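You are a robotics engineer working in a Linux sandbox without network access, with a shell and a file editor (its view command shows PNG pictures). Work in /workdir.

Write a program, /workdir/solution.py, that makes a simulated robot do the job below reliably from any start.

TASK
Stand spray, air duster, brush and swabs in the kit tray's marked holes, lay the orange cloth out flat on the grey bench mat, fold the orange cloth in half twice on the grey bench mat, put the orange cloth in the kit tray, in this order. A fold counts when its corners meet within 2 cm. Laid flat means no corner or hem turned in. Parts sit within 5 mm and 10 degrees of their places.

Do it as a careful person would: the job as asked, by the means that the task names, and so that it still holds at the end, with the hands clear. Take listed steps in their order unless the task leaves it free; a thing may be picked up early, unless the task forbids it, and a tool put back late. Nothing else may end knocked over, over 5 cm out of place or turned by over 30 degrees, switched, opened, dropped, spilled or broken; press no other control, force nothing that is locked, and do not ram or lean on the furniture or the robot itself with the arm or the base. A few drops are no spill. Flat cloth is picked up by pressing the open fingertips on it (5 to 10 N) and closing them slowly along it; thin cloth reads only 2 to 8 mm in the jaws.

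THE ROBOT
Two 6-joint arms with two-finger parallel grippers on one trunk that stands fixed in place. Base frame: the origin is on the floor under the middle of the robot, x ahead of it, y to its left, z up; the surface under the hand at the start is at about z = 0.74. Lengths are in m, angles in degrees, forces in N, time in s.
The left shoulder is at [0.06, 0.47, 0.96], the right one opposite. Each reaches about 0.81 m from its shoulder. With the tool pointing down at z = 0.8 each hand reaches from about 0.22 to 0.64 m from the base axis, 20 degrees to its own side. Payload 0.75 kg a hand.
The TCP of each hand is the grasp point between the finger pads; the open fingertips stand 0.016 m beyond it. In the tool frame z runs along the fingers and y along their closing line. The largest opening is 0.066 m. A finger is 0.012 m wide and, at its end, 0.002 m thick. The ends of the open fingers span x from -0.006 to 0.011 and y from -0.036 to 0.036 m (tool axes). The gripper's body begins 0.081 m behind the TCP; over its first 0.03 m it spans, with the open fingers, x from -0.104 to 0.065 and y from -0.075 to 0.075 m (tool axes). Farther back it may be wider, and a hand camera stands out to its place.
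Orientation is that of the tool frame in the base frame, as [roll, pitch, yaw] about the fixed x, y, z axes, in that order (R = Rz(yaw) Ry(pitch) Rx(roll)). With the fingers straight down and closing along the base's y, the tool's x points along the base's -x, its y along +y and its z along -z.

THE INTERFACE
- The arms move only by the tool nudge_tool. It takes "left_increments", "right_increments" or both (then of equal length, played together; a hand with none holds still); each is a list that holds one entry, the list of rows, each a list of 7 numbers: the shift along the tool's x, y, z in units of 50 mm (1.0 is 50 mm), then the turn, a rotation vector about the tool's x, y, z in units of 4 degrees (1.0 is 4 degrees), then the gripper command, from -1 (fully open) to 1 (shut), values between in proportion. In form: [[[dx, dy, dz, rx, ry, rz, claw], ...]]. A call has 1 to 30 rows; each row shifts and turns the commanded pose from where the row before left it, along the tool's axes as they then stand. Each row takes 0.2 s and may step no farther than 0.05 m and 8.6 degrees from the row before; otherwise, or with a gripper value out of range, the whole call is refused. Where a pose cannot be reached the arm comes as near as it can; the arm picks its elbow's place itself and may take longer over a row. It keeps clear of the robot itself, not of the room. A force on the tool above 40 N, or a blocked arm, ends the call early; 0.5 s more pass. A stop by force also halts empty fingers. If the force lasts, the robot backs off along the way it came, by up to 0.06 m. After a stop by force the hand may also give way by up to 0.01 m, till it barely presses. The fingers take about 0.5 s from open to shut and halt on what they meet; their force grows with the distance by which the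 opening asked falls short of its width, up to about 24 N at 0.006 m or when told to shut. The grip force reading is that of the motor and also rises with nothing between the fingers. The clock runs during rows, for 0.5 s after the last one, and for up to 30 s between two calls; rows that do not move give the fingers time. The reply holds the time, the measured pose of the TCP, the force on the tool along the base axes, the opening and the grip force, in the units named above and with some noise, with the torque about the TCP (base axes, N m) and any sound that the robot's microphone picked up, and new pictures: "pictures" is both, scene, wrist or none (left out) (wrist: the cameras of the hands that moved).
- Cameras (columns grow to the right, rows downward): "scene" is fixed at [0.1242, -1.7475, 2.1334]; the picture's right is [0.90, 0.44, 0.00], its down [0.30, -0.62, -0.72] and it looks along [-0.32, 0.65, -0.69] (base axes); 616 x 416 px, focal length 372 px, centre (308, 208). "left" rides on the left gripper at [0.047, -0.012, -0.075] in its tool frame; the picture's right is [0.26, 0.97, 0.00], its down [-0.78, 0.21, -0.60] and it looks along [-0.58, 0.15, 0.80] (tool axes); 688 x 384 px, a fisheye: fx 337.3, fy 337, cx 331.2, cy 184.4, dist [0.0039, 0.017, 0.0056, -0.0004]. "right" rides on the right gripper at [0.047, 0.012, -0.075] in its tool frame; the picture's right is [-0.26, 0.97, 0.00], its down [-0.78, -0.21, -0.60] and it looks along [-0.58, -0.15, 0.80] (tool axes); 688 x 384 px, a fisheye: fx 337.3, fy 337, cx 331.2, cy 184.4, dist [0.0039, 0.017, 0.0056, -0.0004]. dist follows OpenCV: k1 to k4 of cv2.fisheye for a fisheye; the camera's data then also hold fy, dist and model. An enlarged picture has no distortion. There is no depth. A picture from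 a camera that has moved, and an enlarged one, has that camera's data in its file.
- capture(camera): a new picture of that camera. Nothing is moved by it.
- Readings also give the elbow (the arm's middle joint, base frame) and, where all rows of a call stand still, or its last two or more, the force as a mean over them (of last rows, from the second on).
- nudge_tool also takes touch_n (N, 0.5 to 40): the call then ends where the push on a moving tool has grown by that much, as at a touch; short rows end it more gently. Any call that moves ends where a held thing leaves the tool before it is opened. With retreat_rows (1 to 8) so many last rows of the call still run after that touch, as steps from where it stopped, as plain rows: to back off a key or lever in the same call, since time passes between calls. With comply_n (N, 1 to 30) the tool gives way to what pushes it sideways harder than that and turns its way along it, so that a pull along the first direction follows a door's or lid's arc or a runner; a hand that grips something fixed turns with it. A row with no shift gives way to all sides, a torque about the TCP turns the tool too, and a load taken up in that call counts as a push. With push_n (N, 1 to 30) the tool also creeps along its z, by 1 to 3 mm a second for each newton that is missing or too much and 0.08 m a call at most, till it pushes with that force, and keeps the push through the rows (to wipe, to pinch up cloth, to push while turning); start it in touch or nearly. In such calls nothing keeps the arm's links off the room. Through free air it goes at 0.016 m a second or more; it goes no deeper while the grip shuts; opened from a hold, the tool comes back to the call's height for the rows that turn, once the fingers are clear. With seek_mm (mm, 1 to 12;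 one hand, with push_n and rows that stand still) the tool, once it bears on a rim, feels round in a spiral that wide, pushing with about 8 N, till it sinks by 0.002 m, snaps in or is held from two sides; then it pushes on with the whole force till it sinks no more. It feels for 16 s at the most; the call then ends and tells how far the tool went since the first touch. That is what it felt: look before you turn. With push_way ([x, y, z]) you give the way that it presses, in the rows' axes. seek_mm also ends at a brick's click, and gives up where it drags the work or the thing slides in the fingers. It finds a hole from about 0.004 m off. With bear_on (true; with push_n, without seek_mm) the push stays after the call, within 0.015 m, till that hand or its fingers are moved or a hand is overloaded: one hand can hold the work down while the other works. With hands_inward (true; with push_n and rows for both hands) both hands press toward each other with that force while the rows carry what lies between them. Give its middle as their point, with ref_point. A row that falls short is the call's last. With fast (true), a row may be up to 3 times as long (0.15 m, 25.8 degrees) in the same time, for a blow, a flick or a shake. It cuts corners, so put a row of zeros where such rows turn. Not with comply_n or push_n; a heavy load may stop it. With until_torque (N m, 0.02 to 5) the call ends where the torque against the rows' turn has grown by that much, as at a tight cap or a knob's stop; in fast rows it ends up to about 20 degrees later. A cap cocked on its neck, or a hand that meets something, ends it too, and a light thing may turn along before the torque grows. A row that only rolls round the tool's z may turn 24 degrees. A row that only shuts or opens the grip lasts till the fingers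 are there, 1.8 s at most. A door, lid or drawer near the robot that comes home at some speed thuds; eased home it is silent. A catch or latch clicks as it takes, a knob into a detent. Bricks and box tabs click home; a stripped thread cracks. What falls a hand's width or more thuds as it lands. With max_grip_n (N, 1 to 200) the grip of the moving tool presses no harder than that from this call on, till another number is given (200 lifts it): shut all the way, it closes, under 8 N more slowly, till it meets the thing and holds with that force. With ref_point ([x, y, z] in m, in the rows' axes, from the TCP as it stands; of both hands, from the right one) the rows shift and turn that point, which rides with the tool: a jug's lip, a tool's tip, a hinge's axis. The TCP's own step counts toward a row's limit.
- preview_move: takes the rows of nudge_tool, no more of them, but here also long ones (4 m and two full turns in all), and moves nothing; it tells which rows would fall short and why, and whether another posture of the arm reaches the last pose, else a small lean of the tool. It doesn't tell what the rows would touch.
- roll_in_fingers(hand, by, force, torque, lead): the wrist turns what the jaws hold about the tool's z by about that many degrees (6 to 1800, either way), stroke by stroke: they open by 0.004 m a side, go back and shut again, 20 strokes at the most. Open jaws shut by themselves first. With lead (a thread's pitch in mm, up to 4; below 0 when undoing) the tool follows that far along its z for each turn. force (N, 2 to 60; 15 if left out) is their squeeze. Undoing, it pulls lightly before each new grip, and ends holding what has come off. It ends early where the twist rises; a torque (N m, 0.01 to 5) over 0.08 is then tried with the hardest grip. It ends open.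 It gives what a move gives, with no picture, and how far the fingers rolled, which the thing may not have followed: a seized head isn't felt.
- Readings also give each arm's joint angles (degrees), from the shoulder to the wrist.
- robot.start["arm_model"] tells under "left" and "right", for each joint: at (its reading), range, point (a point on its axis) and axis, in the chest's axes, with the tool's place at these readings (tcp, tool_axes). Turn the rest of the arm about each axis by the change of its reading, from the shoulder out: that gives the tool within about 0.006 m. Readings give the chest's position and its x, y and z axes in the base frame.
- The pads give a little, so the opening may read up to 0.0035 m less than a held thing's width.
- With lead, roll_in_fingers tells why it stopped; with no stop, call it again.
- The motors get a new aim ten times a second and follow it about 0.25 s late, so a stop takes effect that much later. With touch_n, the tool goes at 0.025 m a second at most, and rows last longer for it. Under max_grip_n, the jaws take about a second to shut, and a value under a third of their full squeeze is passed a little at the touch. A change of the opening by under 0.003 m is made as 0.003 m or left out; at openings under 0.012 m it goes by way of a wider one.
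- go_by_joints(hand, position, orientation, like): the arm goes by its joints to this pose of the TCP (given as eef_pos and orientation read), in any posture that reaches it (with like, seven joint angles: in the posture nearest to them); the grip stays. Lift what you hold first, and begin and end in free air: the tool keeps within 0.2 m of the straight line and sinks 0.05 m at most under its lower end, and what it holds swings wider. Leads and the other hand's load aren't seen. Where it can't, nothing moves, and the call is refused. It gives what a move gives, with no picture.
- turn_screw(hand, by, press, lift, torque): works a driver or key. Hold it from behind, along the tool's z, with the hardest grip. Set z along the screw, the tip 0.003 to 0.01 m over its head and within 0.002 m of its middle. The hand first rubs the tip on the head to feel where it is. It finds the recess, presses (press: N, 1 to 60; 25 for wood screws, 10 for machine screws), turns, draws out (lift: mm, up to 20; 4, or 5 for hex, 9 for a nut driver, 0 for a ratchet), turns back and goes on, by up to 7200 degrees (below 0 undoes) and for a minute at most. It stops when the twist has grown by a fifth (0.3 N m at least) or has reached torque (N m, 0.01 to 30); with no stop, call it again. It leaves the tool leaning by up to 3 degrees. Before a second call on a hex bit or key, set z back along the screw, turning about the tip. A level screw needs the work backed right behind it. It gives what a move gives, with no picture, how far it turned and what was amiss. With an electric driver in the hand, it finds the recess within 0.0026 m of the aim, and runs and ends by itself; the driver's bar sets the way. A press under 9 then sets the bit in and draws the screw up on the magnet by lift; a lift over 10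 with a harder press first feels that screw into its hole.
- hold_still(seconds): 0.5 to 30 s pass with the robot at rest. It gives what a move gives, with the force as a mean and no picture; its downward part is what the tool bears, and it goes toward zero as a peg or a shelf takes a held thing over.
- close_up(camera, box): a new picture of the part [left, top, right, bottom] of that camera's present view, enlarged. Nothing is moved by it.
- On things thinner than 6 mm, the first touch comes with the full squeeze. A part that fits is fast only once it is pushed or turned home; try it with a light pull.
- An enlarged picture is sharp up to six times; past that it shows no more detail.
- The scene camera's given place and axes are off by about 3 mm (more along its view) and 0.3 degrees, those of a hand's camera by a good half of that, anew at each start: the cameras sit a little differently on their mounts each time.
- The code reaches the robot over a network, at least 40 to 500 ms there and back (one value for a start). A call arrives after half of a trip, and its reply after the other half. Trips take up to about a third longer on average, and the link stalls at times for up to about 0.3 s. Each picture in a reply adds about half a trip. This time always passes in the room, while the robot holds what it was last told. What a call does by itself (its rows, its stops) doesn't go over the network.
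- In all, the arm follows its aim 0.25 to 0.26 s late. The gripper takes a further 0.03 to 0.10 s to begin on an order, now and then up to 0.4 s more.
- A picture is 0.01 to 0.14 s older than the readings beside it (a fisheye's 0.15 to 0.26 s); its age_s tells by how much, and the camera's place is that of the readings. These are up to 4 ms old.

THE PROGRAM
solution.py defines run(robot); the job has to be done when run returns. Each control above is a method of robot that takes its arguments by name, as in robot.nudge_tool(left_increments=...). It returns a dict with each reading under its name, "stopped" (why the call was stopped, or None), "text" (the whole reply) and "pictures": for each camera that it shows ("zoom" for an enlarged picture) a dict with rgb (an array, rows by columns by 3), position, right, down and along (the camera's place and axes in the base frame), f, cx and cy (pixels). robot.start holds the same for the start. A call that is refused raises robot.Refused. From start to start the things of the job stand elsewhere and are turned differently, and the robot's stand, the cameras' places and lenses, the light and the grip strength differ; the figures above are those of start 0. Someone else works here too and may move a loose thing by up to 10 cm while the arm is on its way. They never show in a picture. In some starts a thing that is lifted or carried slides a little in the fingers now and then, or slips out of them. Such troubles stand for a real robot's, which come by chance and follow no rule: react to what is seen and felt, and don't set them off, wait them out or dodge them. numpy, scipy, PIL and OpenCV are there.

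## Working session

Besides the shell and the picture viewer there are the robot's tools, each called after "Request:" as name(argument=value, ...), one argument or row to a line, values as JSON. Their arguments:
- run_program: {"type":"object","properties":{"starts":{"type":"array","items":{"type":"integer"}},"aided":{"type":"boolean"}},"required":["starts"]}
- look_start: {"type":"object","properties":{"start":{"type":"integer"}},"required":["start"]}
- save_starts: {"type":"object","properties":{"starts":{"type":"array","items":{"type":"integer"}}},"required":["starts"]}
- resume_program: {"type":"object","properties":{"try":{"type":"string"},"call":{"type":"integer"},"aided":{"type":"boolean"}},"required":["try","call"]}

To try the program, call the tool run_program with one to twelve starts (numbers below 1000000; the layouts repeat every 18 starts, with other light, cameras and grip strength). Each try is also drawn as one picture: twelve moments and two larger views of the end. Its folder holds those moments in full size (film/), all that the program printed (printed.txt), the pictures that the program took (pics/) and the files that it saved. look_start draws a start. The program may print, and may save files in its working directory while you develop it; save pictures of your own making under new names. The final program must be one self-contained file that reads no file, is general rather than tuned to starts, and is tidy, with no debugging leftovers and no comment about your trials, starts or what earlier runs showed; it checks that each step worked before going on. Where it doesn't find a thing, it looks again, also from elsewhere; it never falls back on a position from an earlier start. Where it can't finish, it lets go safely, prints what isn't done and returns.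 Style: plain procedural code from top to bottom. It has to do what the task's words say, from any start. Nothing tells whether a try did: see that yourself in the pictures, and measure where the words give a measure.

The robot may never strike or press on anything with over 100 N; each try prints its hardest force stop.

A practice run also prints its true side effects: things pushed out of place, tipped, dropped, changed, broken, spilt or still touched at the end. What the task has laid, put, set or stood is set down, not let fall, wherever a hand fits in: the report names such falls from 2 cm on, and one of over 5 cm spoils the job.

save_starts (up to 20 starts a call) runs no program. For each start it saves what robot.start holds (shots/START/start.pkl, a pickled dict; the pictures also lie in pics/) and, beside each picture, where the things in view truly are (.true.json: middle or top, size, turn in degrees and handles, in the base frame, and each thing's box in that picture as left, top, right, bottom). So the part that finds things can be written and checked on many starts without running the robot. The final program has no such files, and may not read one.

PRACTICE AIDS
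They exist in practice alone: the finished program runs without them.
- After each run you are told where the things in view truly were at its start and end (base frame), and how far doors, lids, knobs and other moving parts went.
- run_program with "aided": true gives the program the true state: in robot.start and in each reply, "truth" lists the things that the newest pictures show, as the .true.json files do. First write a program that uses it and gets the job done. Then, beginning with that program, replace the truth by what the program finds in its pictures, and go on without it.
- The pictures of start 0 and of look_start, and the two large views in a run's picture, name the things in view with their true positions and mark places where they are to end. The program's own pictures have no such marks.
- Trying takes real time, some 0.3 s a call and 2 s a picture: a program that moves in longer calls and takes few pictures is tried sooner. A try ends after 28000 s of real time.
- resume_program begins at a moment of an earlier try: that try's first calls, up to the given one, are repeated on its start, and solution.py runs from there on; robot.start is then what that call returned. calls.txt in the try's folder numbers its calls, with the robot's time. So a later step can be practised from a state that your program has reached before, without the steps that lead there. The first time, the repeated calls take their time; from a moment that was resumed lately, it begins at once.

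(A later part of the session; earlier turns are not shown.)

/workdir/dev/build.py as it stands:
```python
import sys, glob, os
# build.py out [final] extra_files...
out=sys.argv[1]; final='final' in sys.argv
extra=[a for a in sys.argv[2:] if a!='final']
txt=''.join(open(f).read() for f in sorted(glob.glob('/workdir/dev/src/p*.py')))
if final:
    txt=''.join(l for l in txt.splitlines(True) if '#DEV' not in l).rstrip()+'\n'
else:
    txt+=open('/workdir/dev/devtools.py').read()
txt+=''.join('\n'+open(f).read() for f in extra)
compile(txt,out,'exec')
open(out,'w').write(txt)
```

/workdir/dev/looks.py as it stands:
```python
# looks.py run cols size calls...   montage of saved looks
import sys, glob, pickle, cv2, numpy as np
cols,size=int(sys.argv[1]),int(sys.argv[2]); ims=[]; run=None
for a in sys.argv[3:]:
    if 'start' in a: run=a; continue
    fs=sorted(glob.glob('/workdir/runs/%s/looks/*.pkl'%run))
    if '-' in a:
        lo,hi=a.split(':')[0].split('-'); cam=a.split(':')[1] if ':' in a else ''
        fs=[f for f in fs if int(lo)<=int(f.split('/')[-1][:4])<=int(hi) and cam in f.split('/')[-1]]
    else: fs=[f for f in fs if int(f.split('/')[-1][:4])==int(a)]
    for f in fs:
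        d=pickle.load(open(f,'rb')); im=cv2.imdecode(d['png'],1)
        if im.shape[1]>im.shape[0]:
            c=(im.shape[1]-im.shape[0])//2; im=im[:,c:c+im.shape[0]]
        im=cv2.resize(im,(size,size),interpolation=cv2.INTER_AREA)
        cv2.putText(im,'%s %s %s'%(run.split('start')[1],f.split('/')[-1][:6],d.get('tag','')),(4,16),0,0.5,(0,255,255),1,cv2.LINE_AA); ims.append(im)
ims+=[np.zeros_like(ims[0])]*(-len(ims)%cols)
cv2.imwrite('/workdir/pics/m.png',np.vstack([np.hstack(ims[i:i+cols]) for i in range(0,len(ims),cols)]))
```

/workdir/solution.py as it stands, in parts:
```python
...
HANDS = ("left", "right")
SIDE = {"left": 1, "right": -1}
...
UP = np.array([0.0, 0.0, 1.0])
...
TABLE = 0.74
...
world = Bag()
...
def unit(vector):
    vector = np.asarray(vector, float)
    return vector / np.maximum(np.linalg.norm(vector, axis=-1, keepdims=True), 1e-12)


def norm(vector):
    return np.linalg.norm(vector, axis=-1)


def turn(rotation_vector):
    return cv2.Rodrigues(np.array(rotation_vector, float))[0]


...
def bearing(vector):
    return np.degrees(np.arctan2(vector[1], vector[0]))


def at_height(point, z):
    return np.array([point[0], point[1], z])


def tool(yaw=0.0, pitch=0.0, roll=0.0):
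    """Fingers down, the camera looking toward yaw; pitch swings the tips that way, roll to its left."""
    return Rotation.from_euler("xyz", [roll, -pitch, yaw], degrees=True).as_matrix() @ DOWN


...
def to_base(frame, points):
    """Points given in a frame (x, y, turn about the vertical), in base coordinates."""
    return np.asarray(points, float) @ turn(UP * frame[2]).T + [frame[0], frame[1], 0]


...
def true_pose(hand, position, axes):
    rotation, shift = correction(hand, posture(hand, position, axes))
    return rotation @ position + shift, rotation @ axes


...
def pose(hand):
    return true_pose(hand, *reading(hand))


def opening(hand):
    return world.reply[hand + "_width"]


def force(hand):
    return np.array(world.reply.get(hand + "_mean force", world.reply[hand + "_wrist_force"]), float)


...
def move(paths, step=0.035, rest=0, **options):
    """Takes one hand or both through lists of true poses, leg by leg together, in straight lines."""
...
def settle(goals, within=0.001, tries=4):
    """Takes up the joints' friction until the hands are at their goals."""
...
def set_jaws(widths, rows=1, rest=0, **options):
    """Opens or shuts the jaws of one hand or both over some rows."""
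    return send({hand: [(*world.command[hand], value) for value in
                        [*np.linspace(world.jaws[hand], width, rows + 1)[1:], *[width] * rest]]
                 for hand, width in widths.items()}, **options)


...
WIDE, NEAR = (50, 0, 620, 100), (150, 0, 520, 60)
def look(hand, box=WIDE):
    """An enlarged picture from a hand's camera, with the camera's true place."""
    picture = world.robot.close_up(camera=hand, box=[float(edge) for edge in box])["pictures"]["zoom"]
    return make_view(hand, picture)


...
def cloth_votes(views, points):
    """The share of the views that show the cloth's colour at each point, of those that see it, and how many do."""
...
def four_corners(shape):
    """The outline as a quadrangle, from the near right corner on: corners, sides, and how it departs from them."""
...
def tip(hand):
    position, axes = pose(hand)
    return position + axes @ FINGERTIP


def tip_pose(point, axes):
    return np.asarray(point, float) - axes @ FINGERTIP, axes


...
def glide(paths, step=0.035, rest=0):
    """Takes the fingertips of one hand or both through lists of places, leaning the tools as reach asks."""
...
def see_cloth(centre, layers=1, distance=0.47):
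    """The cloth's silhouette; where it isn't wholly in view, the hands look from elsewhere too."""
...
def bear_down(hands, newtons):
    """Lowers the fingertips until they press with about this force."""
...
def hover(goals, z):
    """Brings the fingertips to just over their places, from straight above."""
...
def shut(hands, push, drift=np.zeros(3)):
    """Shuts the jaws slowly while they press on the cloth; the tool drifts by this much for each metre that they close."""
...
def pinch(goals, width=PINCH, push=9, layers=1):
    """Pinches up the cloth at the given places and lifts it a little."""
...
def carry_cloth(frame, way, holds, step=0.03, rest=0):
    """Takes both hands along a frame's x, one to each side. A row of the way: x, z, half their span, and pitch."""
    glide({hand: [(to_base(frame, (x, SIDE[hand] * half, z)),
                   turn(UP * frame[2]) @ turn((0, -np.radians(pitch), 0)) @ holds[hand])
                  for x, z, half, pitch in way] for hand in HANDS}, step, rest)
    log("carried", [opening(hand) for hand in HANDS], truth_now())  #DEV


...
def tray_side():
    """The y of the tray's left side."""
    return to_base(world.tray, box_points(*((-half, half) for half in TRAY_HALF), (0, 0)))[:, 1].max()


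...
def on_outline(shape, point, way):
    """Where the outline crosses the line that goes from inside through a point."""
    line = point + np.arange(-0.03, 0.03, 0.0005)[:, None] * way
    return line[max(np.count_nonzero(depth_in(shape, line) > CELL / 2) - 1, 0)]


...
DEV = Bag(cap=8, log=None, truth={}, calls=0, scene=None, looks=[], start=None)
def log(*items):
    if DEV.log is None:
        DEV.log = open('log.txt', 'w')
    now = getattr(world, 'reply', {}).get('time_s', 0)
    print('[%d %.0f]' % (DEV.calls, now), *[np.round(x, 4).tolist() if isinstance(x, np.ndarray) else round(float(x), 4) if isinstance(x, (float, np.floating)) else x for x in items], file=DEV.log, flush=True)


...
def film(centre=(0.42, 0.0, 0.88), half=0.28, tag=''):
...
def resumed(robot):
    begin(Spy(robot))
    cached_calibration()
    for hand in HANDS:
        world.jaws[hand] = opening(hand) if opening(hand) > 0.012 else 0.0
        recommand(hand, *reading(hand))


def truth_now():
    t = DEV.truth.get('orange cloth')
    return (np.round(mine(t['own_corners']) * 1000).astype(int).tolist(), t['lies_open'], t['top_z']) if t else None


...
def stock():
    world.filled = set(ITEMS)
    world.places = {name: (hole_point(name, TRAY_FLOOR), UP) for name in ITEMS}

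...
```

View /workdir/pics/m.png

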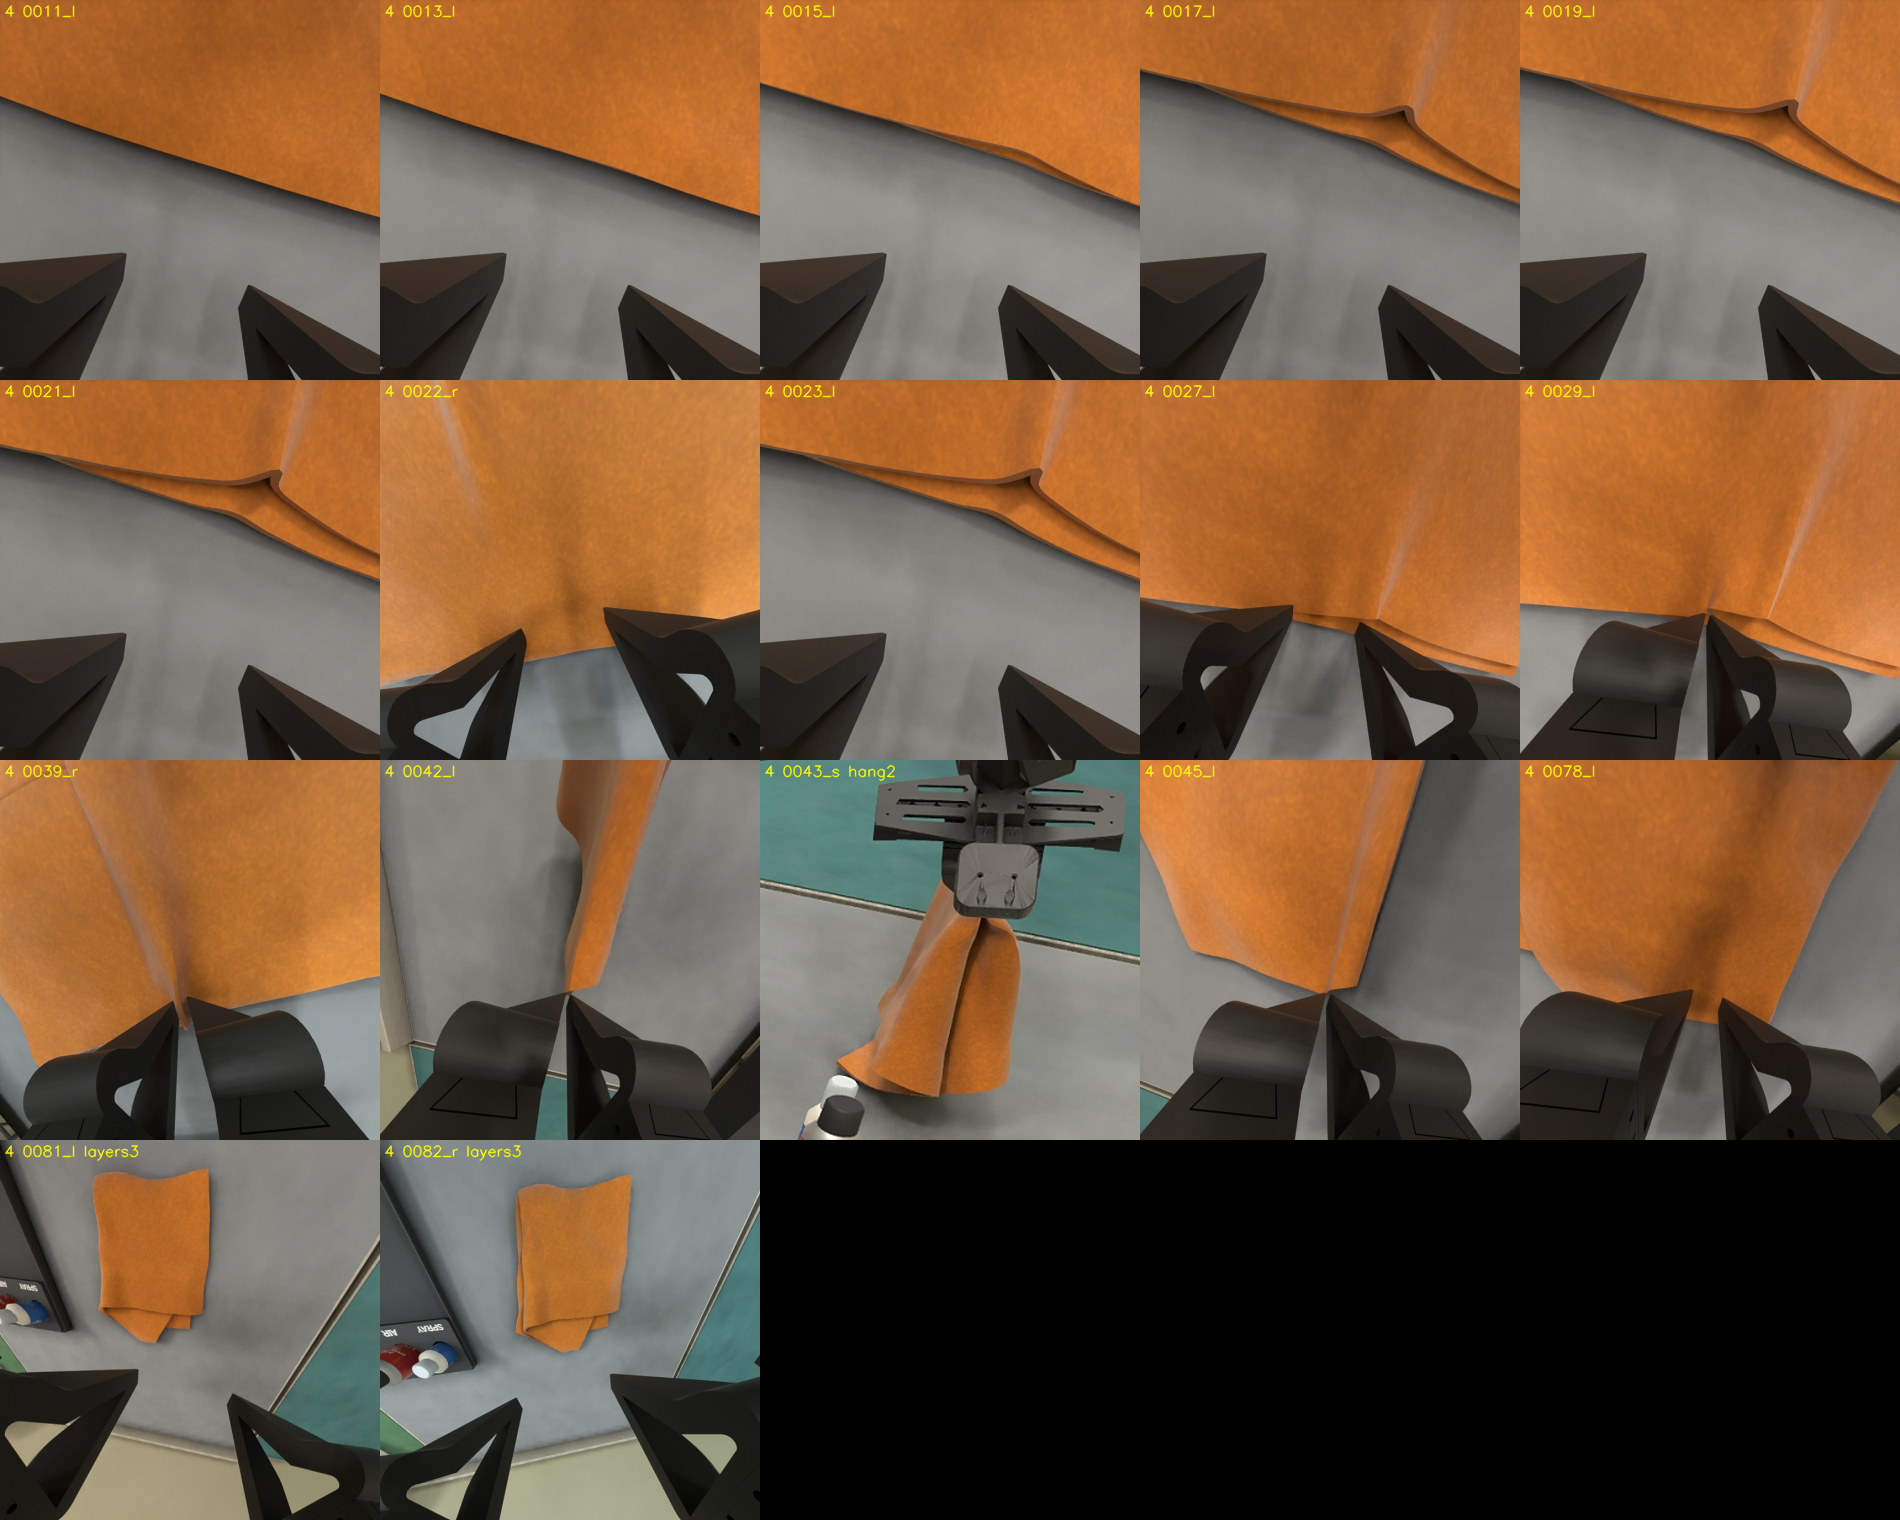

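```bash
cd /workdir
cat > dev/ex3.py <<'EOF'
def withdraw(hands, width=0.035):
    for hand in hands:
        world.jaws[hand] = max(opening(hand), 0.008)
    set_jaws({hand: width for hand in hands}, rows=round(width / 0.007))
    glide({hand: [(tip(hand) - 0.05 * pose(hand)[1][:, 2] + 0.005 * UP, pose(hand)[1])] for hand in hands}, 0.015)


def hem_at(point, across):
    steps = np.arange(-0.045, 0.025, 0.0005)
    grid = at_height(point, TABLE + 0.005) + steps[:, None, None] * across + np.linspace(-0.022, 0.022, 9)[:, None] * np.cross(UP, across)
    return steps[0] + 0.0005 * (cloth_votes([look("left", NEAR)], grid)[0] > 0.5).sum(0)


def rub(plan, width, layers=1, each=None, step=0.04):
    for hand in plan:
        world.jaws[hand] = width
    hover({hand: (start, axes) for hand, (start, _, axes) in plan.items()}, TABLE + 0.003 * (layers + 1))
    for _ in range(12):
        bear_down(plan, 4)
        paths = {}
        log("rub", [(((end - tip(hand))[:2] * 1000).round(1).tolist(), round(float(tip(hand)[2]) * 1000, 1), float(force(hand)[2])) for hand, (_, end, _) in plan.items()], truth_now())  #DEV
        if each: each()
        for hand, (start, end, _) in plan.items():
            way, left = unit(end - start), at_height(end - tip(hand), 0)
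            if left @ way > 0.002:
                position, axes = true_pose(hand, *world.command[hand])
                ease_off = np.clip(force(hand)[2] - 6, 0, 5) * 0.0006
                paths[hand] = [(position + way * min(left @ way + 0.001, step) + 0.7 * (left - way * (left @ way)) + ease_off * UP, axes)]
        if not paths or move(paths, 0.01):
            break
EOF
cat > dev/e27.py <<'EOF'
def fold2(shape):
    corners = four_corners(shape).corners
    along = unit(corners[1:3].sum(0) - corners[::3].sum(0))
    across = np.cross(UP, along)
    closed = on_outline(shape, corners[:2].mean(0), -across)
    opened = on_outline(shape, corners[2:].mean(0), across)
    holds = {hand: tool(90 * SIDE[hand], -pitch) for hand, pitch in zip(HANDS, (10, 18))}
    axes = {hand: turn(UP * np.radians(bearing(along))) @ holds[hand] for hand in HANDS}
    world.jaws['left'] = 0.044
    hover({'left': (opened + 0.03 * across, axes['left'])}, TABLE + 0.004)
    bear_down(['left'], 4)
    z0 = tip('left')[2]
    log('touch', z0, force('left'))
    glide({"left": [(opened + 0.035 * across + 0.07 * UP, axes['left'])]}, 0.02, rest=2)
    log('hem', hem_at(opened, across) * 1000)
    rub({'right': (closed + 0.026 * across, closed + 0.006 * across, axes['right'])}, 0.05, 2, lambda: log('hem', hem_at(opened, across) * 1000), 0.015)
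    look('right', WIDE)
    bare = opened + across * hem_at(opened, across).mean()
    for out, up in ((0.035, 0.05), (0.035, 0.035), (0.028, 0.018), (0.016, 0.010), (0.003, 0.008), (-0.011, 0.008)):
        settle({'left': tip_pose(at_height(bare + out * across, z0 + up), axes['left'])}, tries=1)
        log('slid', (tip('left') - at_height(bare, z0)) * 1000, force('left'))
        if out < 0.01: look('left', WIDE)
    bear_down(['left'], 9)
    log('down', (tip('left') - at_height(bare, z0)) * 1000, force('left'), (tip('right') - closed) * 1000, truth_now())
    look('left', WIDE)
    shut(['left'], 9)
    log('left', opening('left'), truth_now())
    pinch({'right': (closed + 0.004 * across, axes['right'])}, 0.047, layers=2)
    log('shut', opening('left'), opening('right'), truth_now())
    look('left', WIDE); look('right', WIDE)
    points = {hand: tip(hand) for hand in HANDS}
    here = (*(points["left"] + points["right"])[:2] / 2, np.radians(bearing(along)))
    half = norm((points["left"] - points["right"])[:2]) / 2 + 0.004
    log('half', half)
    carry_cloth(here, [(0, 0.84, half, 0), (0, 0.93, half, 0)], holds, 0.025)
    there = (0.46, max(0.04, tray_side() + 0.2), 0.0)
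    carry_cloth(there, [(0.085, 0.92, half, 5)], holds, rest=3)
    look('left', WIDE)
    film((0.55, there[1], 0.85), 0.15, tag="hang2")
    carry_cloth(there, [(0.05, 0.885, half, 10), (-0.055, 0.795, half, 15), (-0.10, 0.772, half, 15)], holds, 0.025)
    look('left', WIDE)
    withdraw(HANDS)
    log('laid', truth_now())
    rub({hand: (to_base(there, (-0.055, SIDE[hand] * 0.052, TABLE)), to_base(there, (-0.10, SIDE[hand] * 0.052, TABLE)), holds[hand]) for hand in HANDS}, 0.02, 4, None, 0.01)
    look('left', WIDE)
    glide({hand: [(tip(hand) + 0.05 * UP, holds[hand])] for hand in HANDS}, 0.02)
    return see_cloth((0.42, there[1]), 3, 0.34)


def run(robot):
    resumed(robot)
    stock()
    shape = fold2(see_cloth((0.42, 0.06), 2))
EOF
python3 dev/build.py solution.py dev/ex3.py dev/e27.py
```

```text
(no output)
```

Request:
resume_program(
  try="033_start4",
  call=305,
  aided=true,
)

```text
start 4: the program ran to its end; ended at 507 s after 70 calls; force stops 0; side effects: none; picture: runs/053_start4/film.png
truly, at the start (base frame, m): screen spray bottle middle [0.259, 0.098, 0.795], turned 136.0 degrees; air duster can middle [0.602, 0.207, 0.802], turned -110.0 degrees; keyboard brush middle [0.29, 0.163, 0.788], turned -58.0 degrees; swab tube middle [0.378, 0.142, 0.783], turned -144.0 degrees; orange cloth middle [0.449, -0.031, 0.759], its own corners [[0.348, 0.009, 0.767], [0.433, -0.053, 0.743], [0.527, -0.183, 0.748], [0.535, 0.1, 0.745]], 38% lying open; grey bench mat top [0.484, -0.048, 0.74], turned -90.0 degrees; kit tray top [0.315, -0.29, 0.744], turned -90.0 degrees; kit tray middle [0.355, -0.29, 0.757], turned -90.0 degrees
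truly, at the end (base frame, m): screen spray bottle middle [0.473, -0.211, 0.799], turned 98.0 degrees; air duster can middle [0.471, -0.267, 0.806], turned -105.0 degrees; keyboard brush middle [0.471, -0.323, 0.792], turned -67.0 degrees; swab tube middle [0.471, -0.371, 0.787], turned -132.0 degrees; orange cloth middle [0.386, 0.04, 0.752], its own corners [[0.473, 0.116, 0.743], [0.458, 0.115, 0.748], [0.459, 0.113, 0.755], [0.44, 0.121, 0.759]], 26% lying open; grey bench mat top [0.484, -0.048, 0.74], turned -90.0 degrees; kit tray top [0.315, -0.29, 0.744], turned -90.0 degrees; kit tray middle [0.355, -0.29, 0.757], turned -90.0 degrees
```

```bash
cd /workdir; R=$(ls runs | tail -1); echo $R; cat runs/$R/log.txt | cut -c1-250; python3 dev/looks.py 5 380 $R 16-200
```

```text
053_start4
[5 429] SEEN cover 0.51 mid [405, 60] sides [316, 151, 314, 153] diag [347, 351] bends [85, 85, 69, 82] dent 1 bulge 7 turn 0 
[5 429]   TRUE 0.51 top 0.759 sides [4, 318, 18, 317] diag [319, 316] [[246, 134, 756], [247, 130, 748], [565, 118, 744], [563, 136, 743]] 
[8 436] touch 0.7417 [-0.9, 1.4, 4.3]
[10 438] hem [1.5, 3.0, 3.0, 2.5, 2.5, 2.5, 2.5, 2.5, 2.5]
[13 445] rub [([-0.1, -16.9], 744.8, 7.6)] ([[246, 134, 756], [247, 130, 748], [565, 118, 744], [563, 136, 743]], 0.51, 0.759)
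[14 445] hem [3.0, 3.0, 3.0, 3.0, 2.5, 2.5, 2.5, 2.5, 2.5]
[15 446] rub [([2.4, -12.7], 745.1, 4.4)] ([[246, 135, 756], [247, 130, 748], [565, 118, 744], [562, 137, 743]], 0.51, 0.759)
[16 446] hem [0.5, 0.5, 0.5, 0.5, 0.0, 0.0, 0.0, 0.0, 0.0]
[17 448] rub [([6.1, -3.5], 745.2, 4.5)] ([[248, 135, 756], [249, 130, 748], [563, 119, 743], [556, 134, 744]], 0.51, 0.758)
[18 448] hem [-9.0, -9.0, -9.5, -9.5, -10.0, -10.5, -11.0, -11.0, -11.0]
[19 449] rub [([6.2, -2.5], 744.9, 5.1)] ([[249, 134, 756], [249, 130, 749], [562, 119, 743], [556, 133, 744]], 0.51, 0.758)
[20 449] hem [-9.5, -10.0, -10.0, -10.5, -11.0, -11.5, -12.0, -12.5, -12.5]
[21 450] rub [([6.0, -1.7], 744.9, 4.9)] ([[249, 134, 756], [249, 130, 749], [562, 119, 743], [555, 133, 744]], 0.51, 0.757)
[22 450] hem [-10.5, -11.0, -11.0, -11.5, -11.5, -12.0, -13.0, -13.0, -13.0]
[25 451] slid [-0.3153, 38.858, 57.4764] [-2.0, 1.9, 1.0]
[26 452] slid [-0.1495, 34.7143, 37.9411] [-1.8, 2.9, 1.3]
[27 453] slid [-0.7273, 27.3986, 18.5494] [-2.9, 2.3, 0.9]
[28 454] slid [-0.0559, 15.7259, 10.1311] [-2.2, 3.0, 1.7]
[29 455] slid [0.7742, 3.0878, 8.0656] [-2.7, 2.8, 0.6]
[31 456] slid [0.5613, -11.0474, 7.051] [-2.9, 2.4, 1.3]
[35 459] down [0.6763, -11.3238, 2.3226] [-5.4, 6.1, 10.8] [-5.8332, 6.1097, 4.951] ([[252, 134, 755], [250, 130, 749], [562, 119, 743], [550, 134, 745]], 0.5, 0.76)
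[37 461] left 0.0041 ([[263, 138, 755], [268, 134, 748], [551, 124, 744], [536, 137, 745]], 0.49, 0.77)
[42 466] down [('right', array([-0.1647,  0.1897,  4.4892]), np.float64(7.2))]
[44 475] pinched [0.0079]
[44 475] shut 0.0041 0.0079 ([[263, 127, 755], [267, 128, 749], [552, 122, 743], [538, 132, 747]], 0.46, 0.772)
[46 475] half 0.0684
[47 478] carried [0.0041, 0.0079] ([[371, 128, 775], [374, 123, 769], [409, 123, 765], [411, 135, 789]], 0.11, 0.929)
[48 480] carried [0.0041, 0.0077] ([[519, 113, 773], [524, 109, 768], [551, 112, 766], [554, 125, 790]], 0.1, 0.929)
[50 480] hang2 cloth [[0.512, 0.113, 0.774], [0.517, 0.109, 0.769], [0.545, 0.113, 0.765], [0.549, 0.125, 0.79]] 0.1 0.929
[51 484] carried [0.0041, 0.0079] ([[478, 117, 743], [487, 110, 743], [499, 111, 750], [489, 120, 756]], 0.26, 0.782)
[54 488] laid ([[478, 117, 743], [486, 110, 743], [498, 111, 750], [489, 120, 756]], 0.27, 0.777)
[57 493] rub [([-44.3, -3.1], 753.7, 6.7), ([-43.4, 2.6], 750.7, 7.2)] ([[478, 117, 743], [486, 110, 743], [497, 111, 750], [487, 120, 756]], 0.26, 0.776)
[58 494] rub [([-44.3, -2.8], 752.5, 7.4), ([-43.3, 2.7], 750.1, 7.5)] ([[478, 117, 743], [486, 110, 743], [497, 111, 750], [486, 120, 756]], 0.26, 0.776)
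[59 495] rub [([-39.9, -2.7], 753.3, 5.9), ([-41.6, 3.1], 751.0, 3.8)] ([[478, 117, 743], [486, 110, 744], [494, 112, 751], [482, 121, 757]], 0.26, 0.776)
[60 496] rub [([-31.3, -1.2], 753.1, 6.1), ([-35.3, 3.2], 750.9, 4.4)] ([[478, 117, 743], [485, 110, 745], [489, 113, 753], [473, 121, 759]], 0.26, 0.774)
[61 497] rub [([-22.3, -0.3], 753.6, 5.2), ([-26.6, 2.1], 750.6, 4.5)] ([[478, 117, 743], [483, 110, 746], [485, 112, 754], [465, 121, 758]], 0.26, 0.773)
[62 498] rub [([-11.3, 1.0], 753.5, 4.9), ([-18.7, 1.6], 751.1, 4.4)] ([[478, 117, 743], [475, 112, 748], [475, 113, 755], [455, 122, 758]], 0.26, 0.774)
[63 499] rub [([-0.4, 1.4], 753.6, 4.3), ([-8.1, -0.1], 751.3, 4.4)] ([[476, 114, 743], [464, 112, 748], [464, 113, 755], [444, 122, 758]], 0.25, 0.774)
[64 500] rub [([0.7, 1.2], 753.4, 4.9), ([0.6, -1.1], 751.2, 4.9)] ([[476, 113, 743], [463, 112, 748], [464, 112, 755], [444, 119, 759]], 0.25, 0.776)
[69 507] SEEN cover 0.25 mid [391, 36] sides [151, 146, 159, 147] diag [217, 209] bends [71, 65, 69, 63] dent 2 bulge 9 turn 0 
[69 507]   TRUE 0.26 top 0.771 sides [15, 2, 21, 33] diag [14, 19] [[476, 113, 743], [461, 112, 748], [462, 110, 755], [443, 118, 759]] SPREAD 33
```

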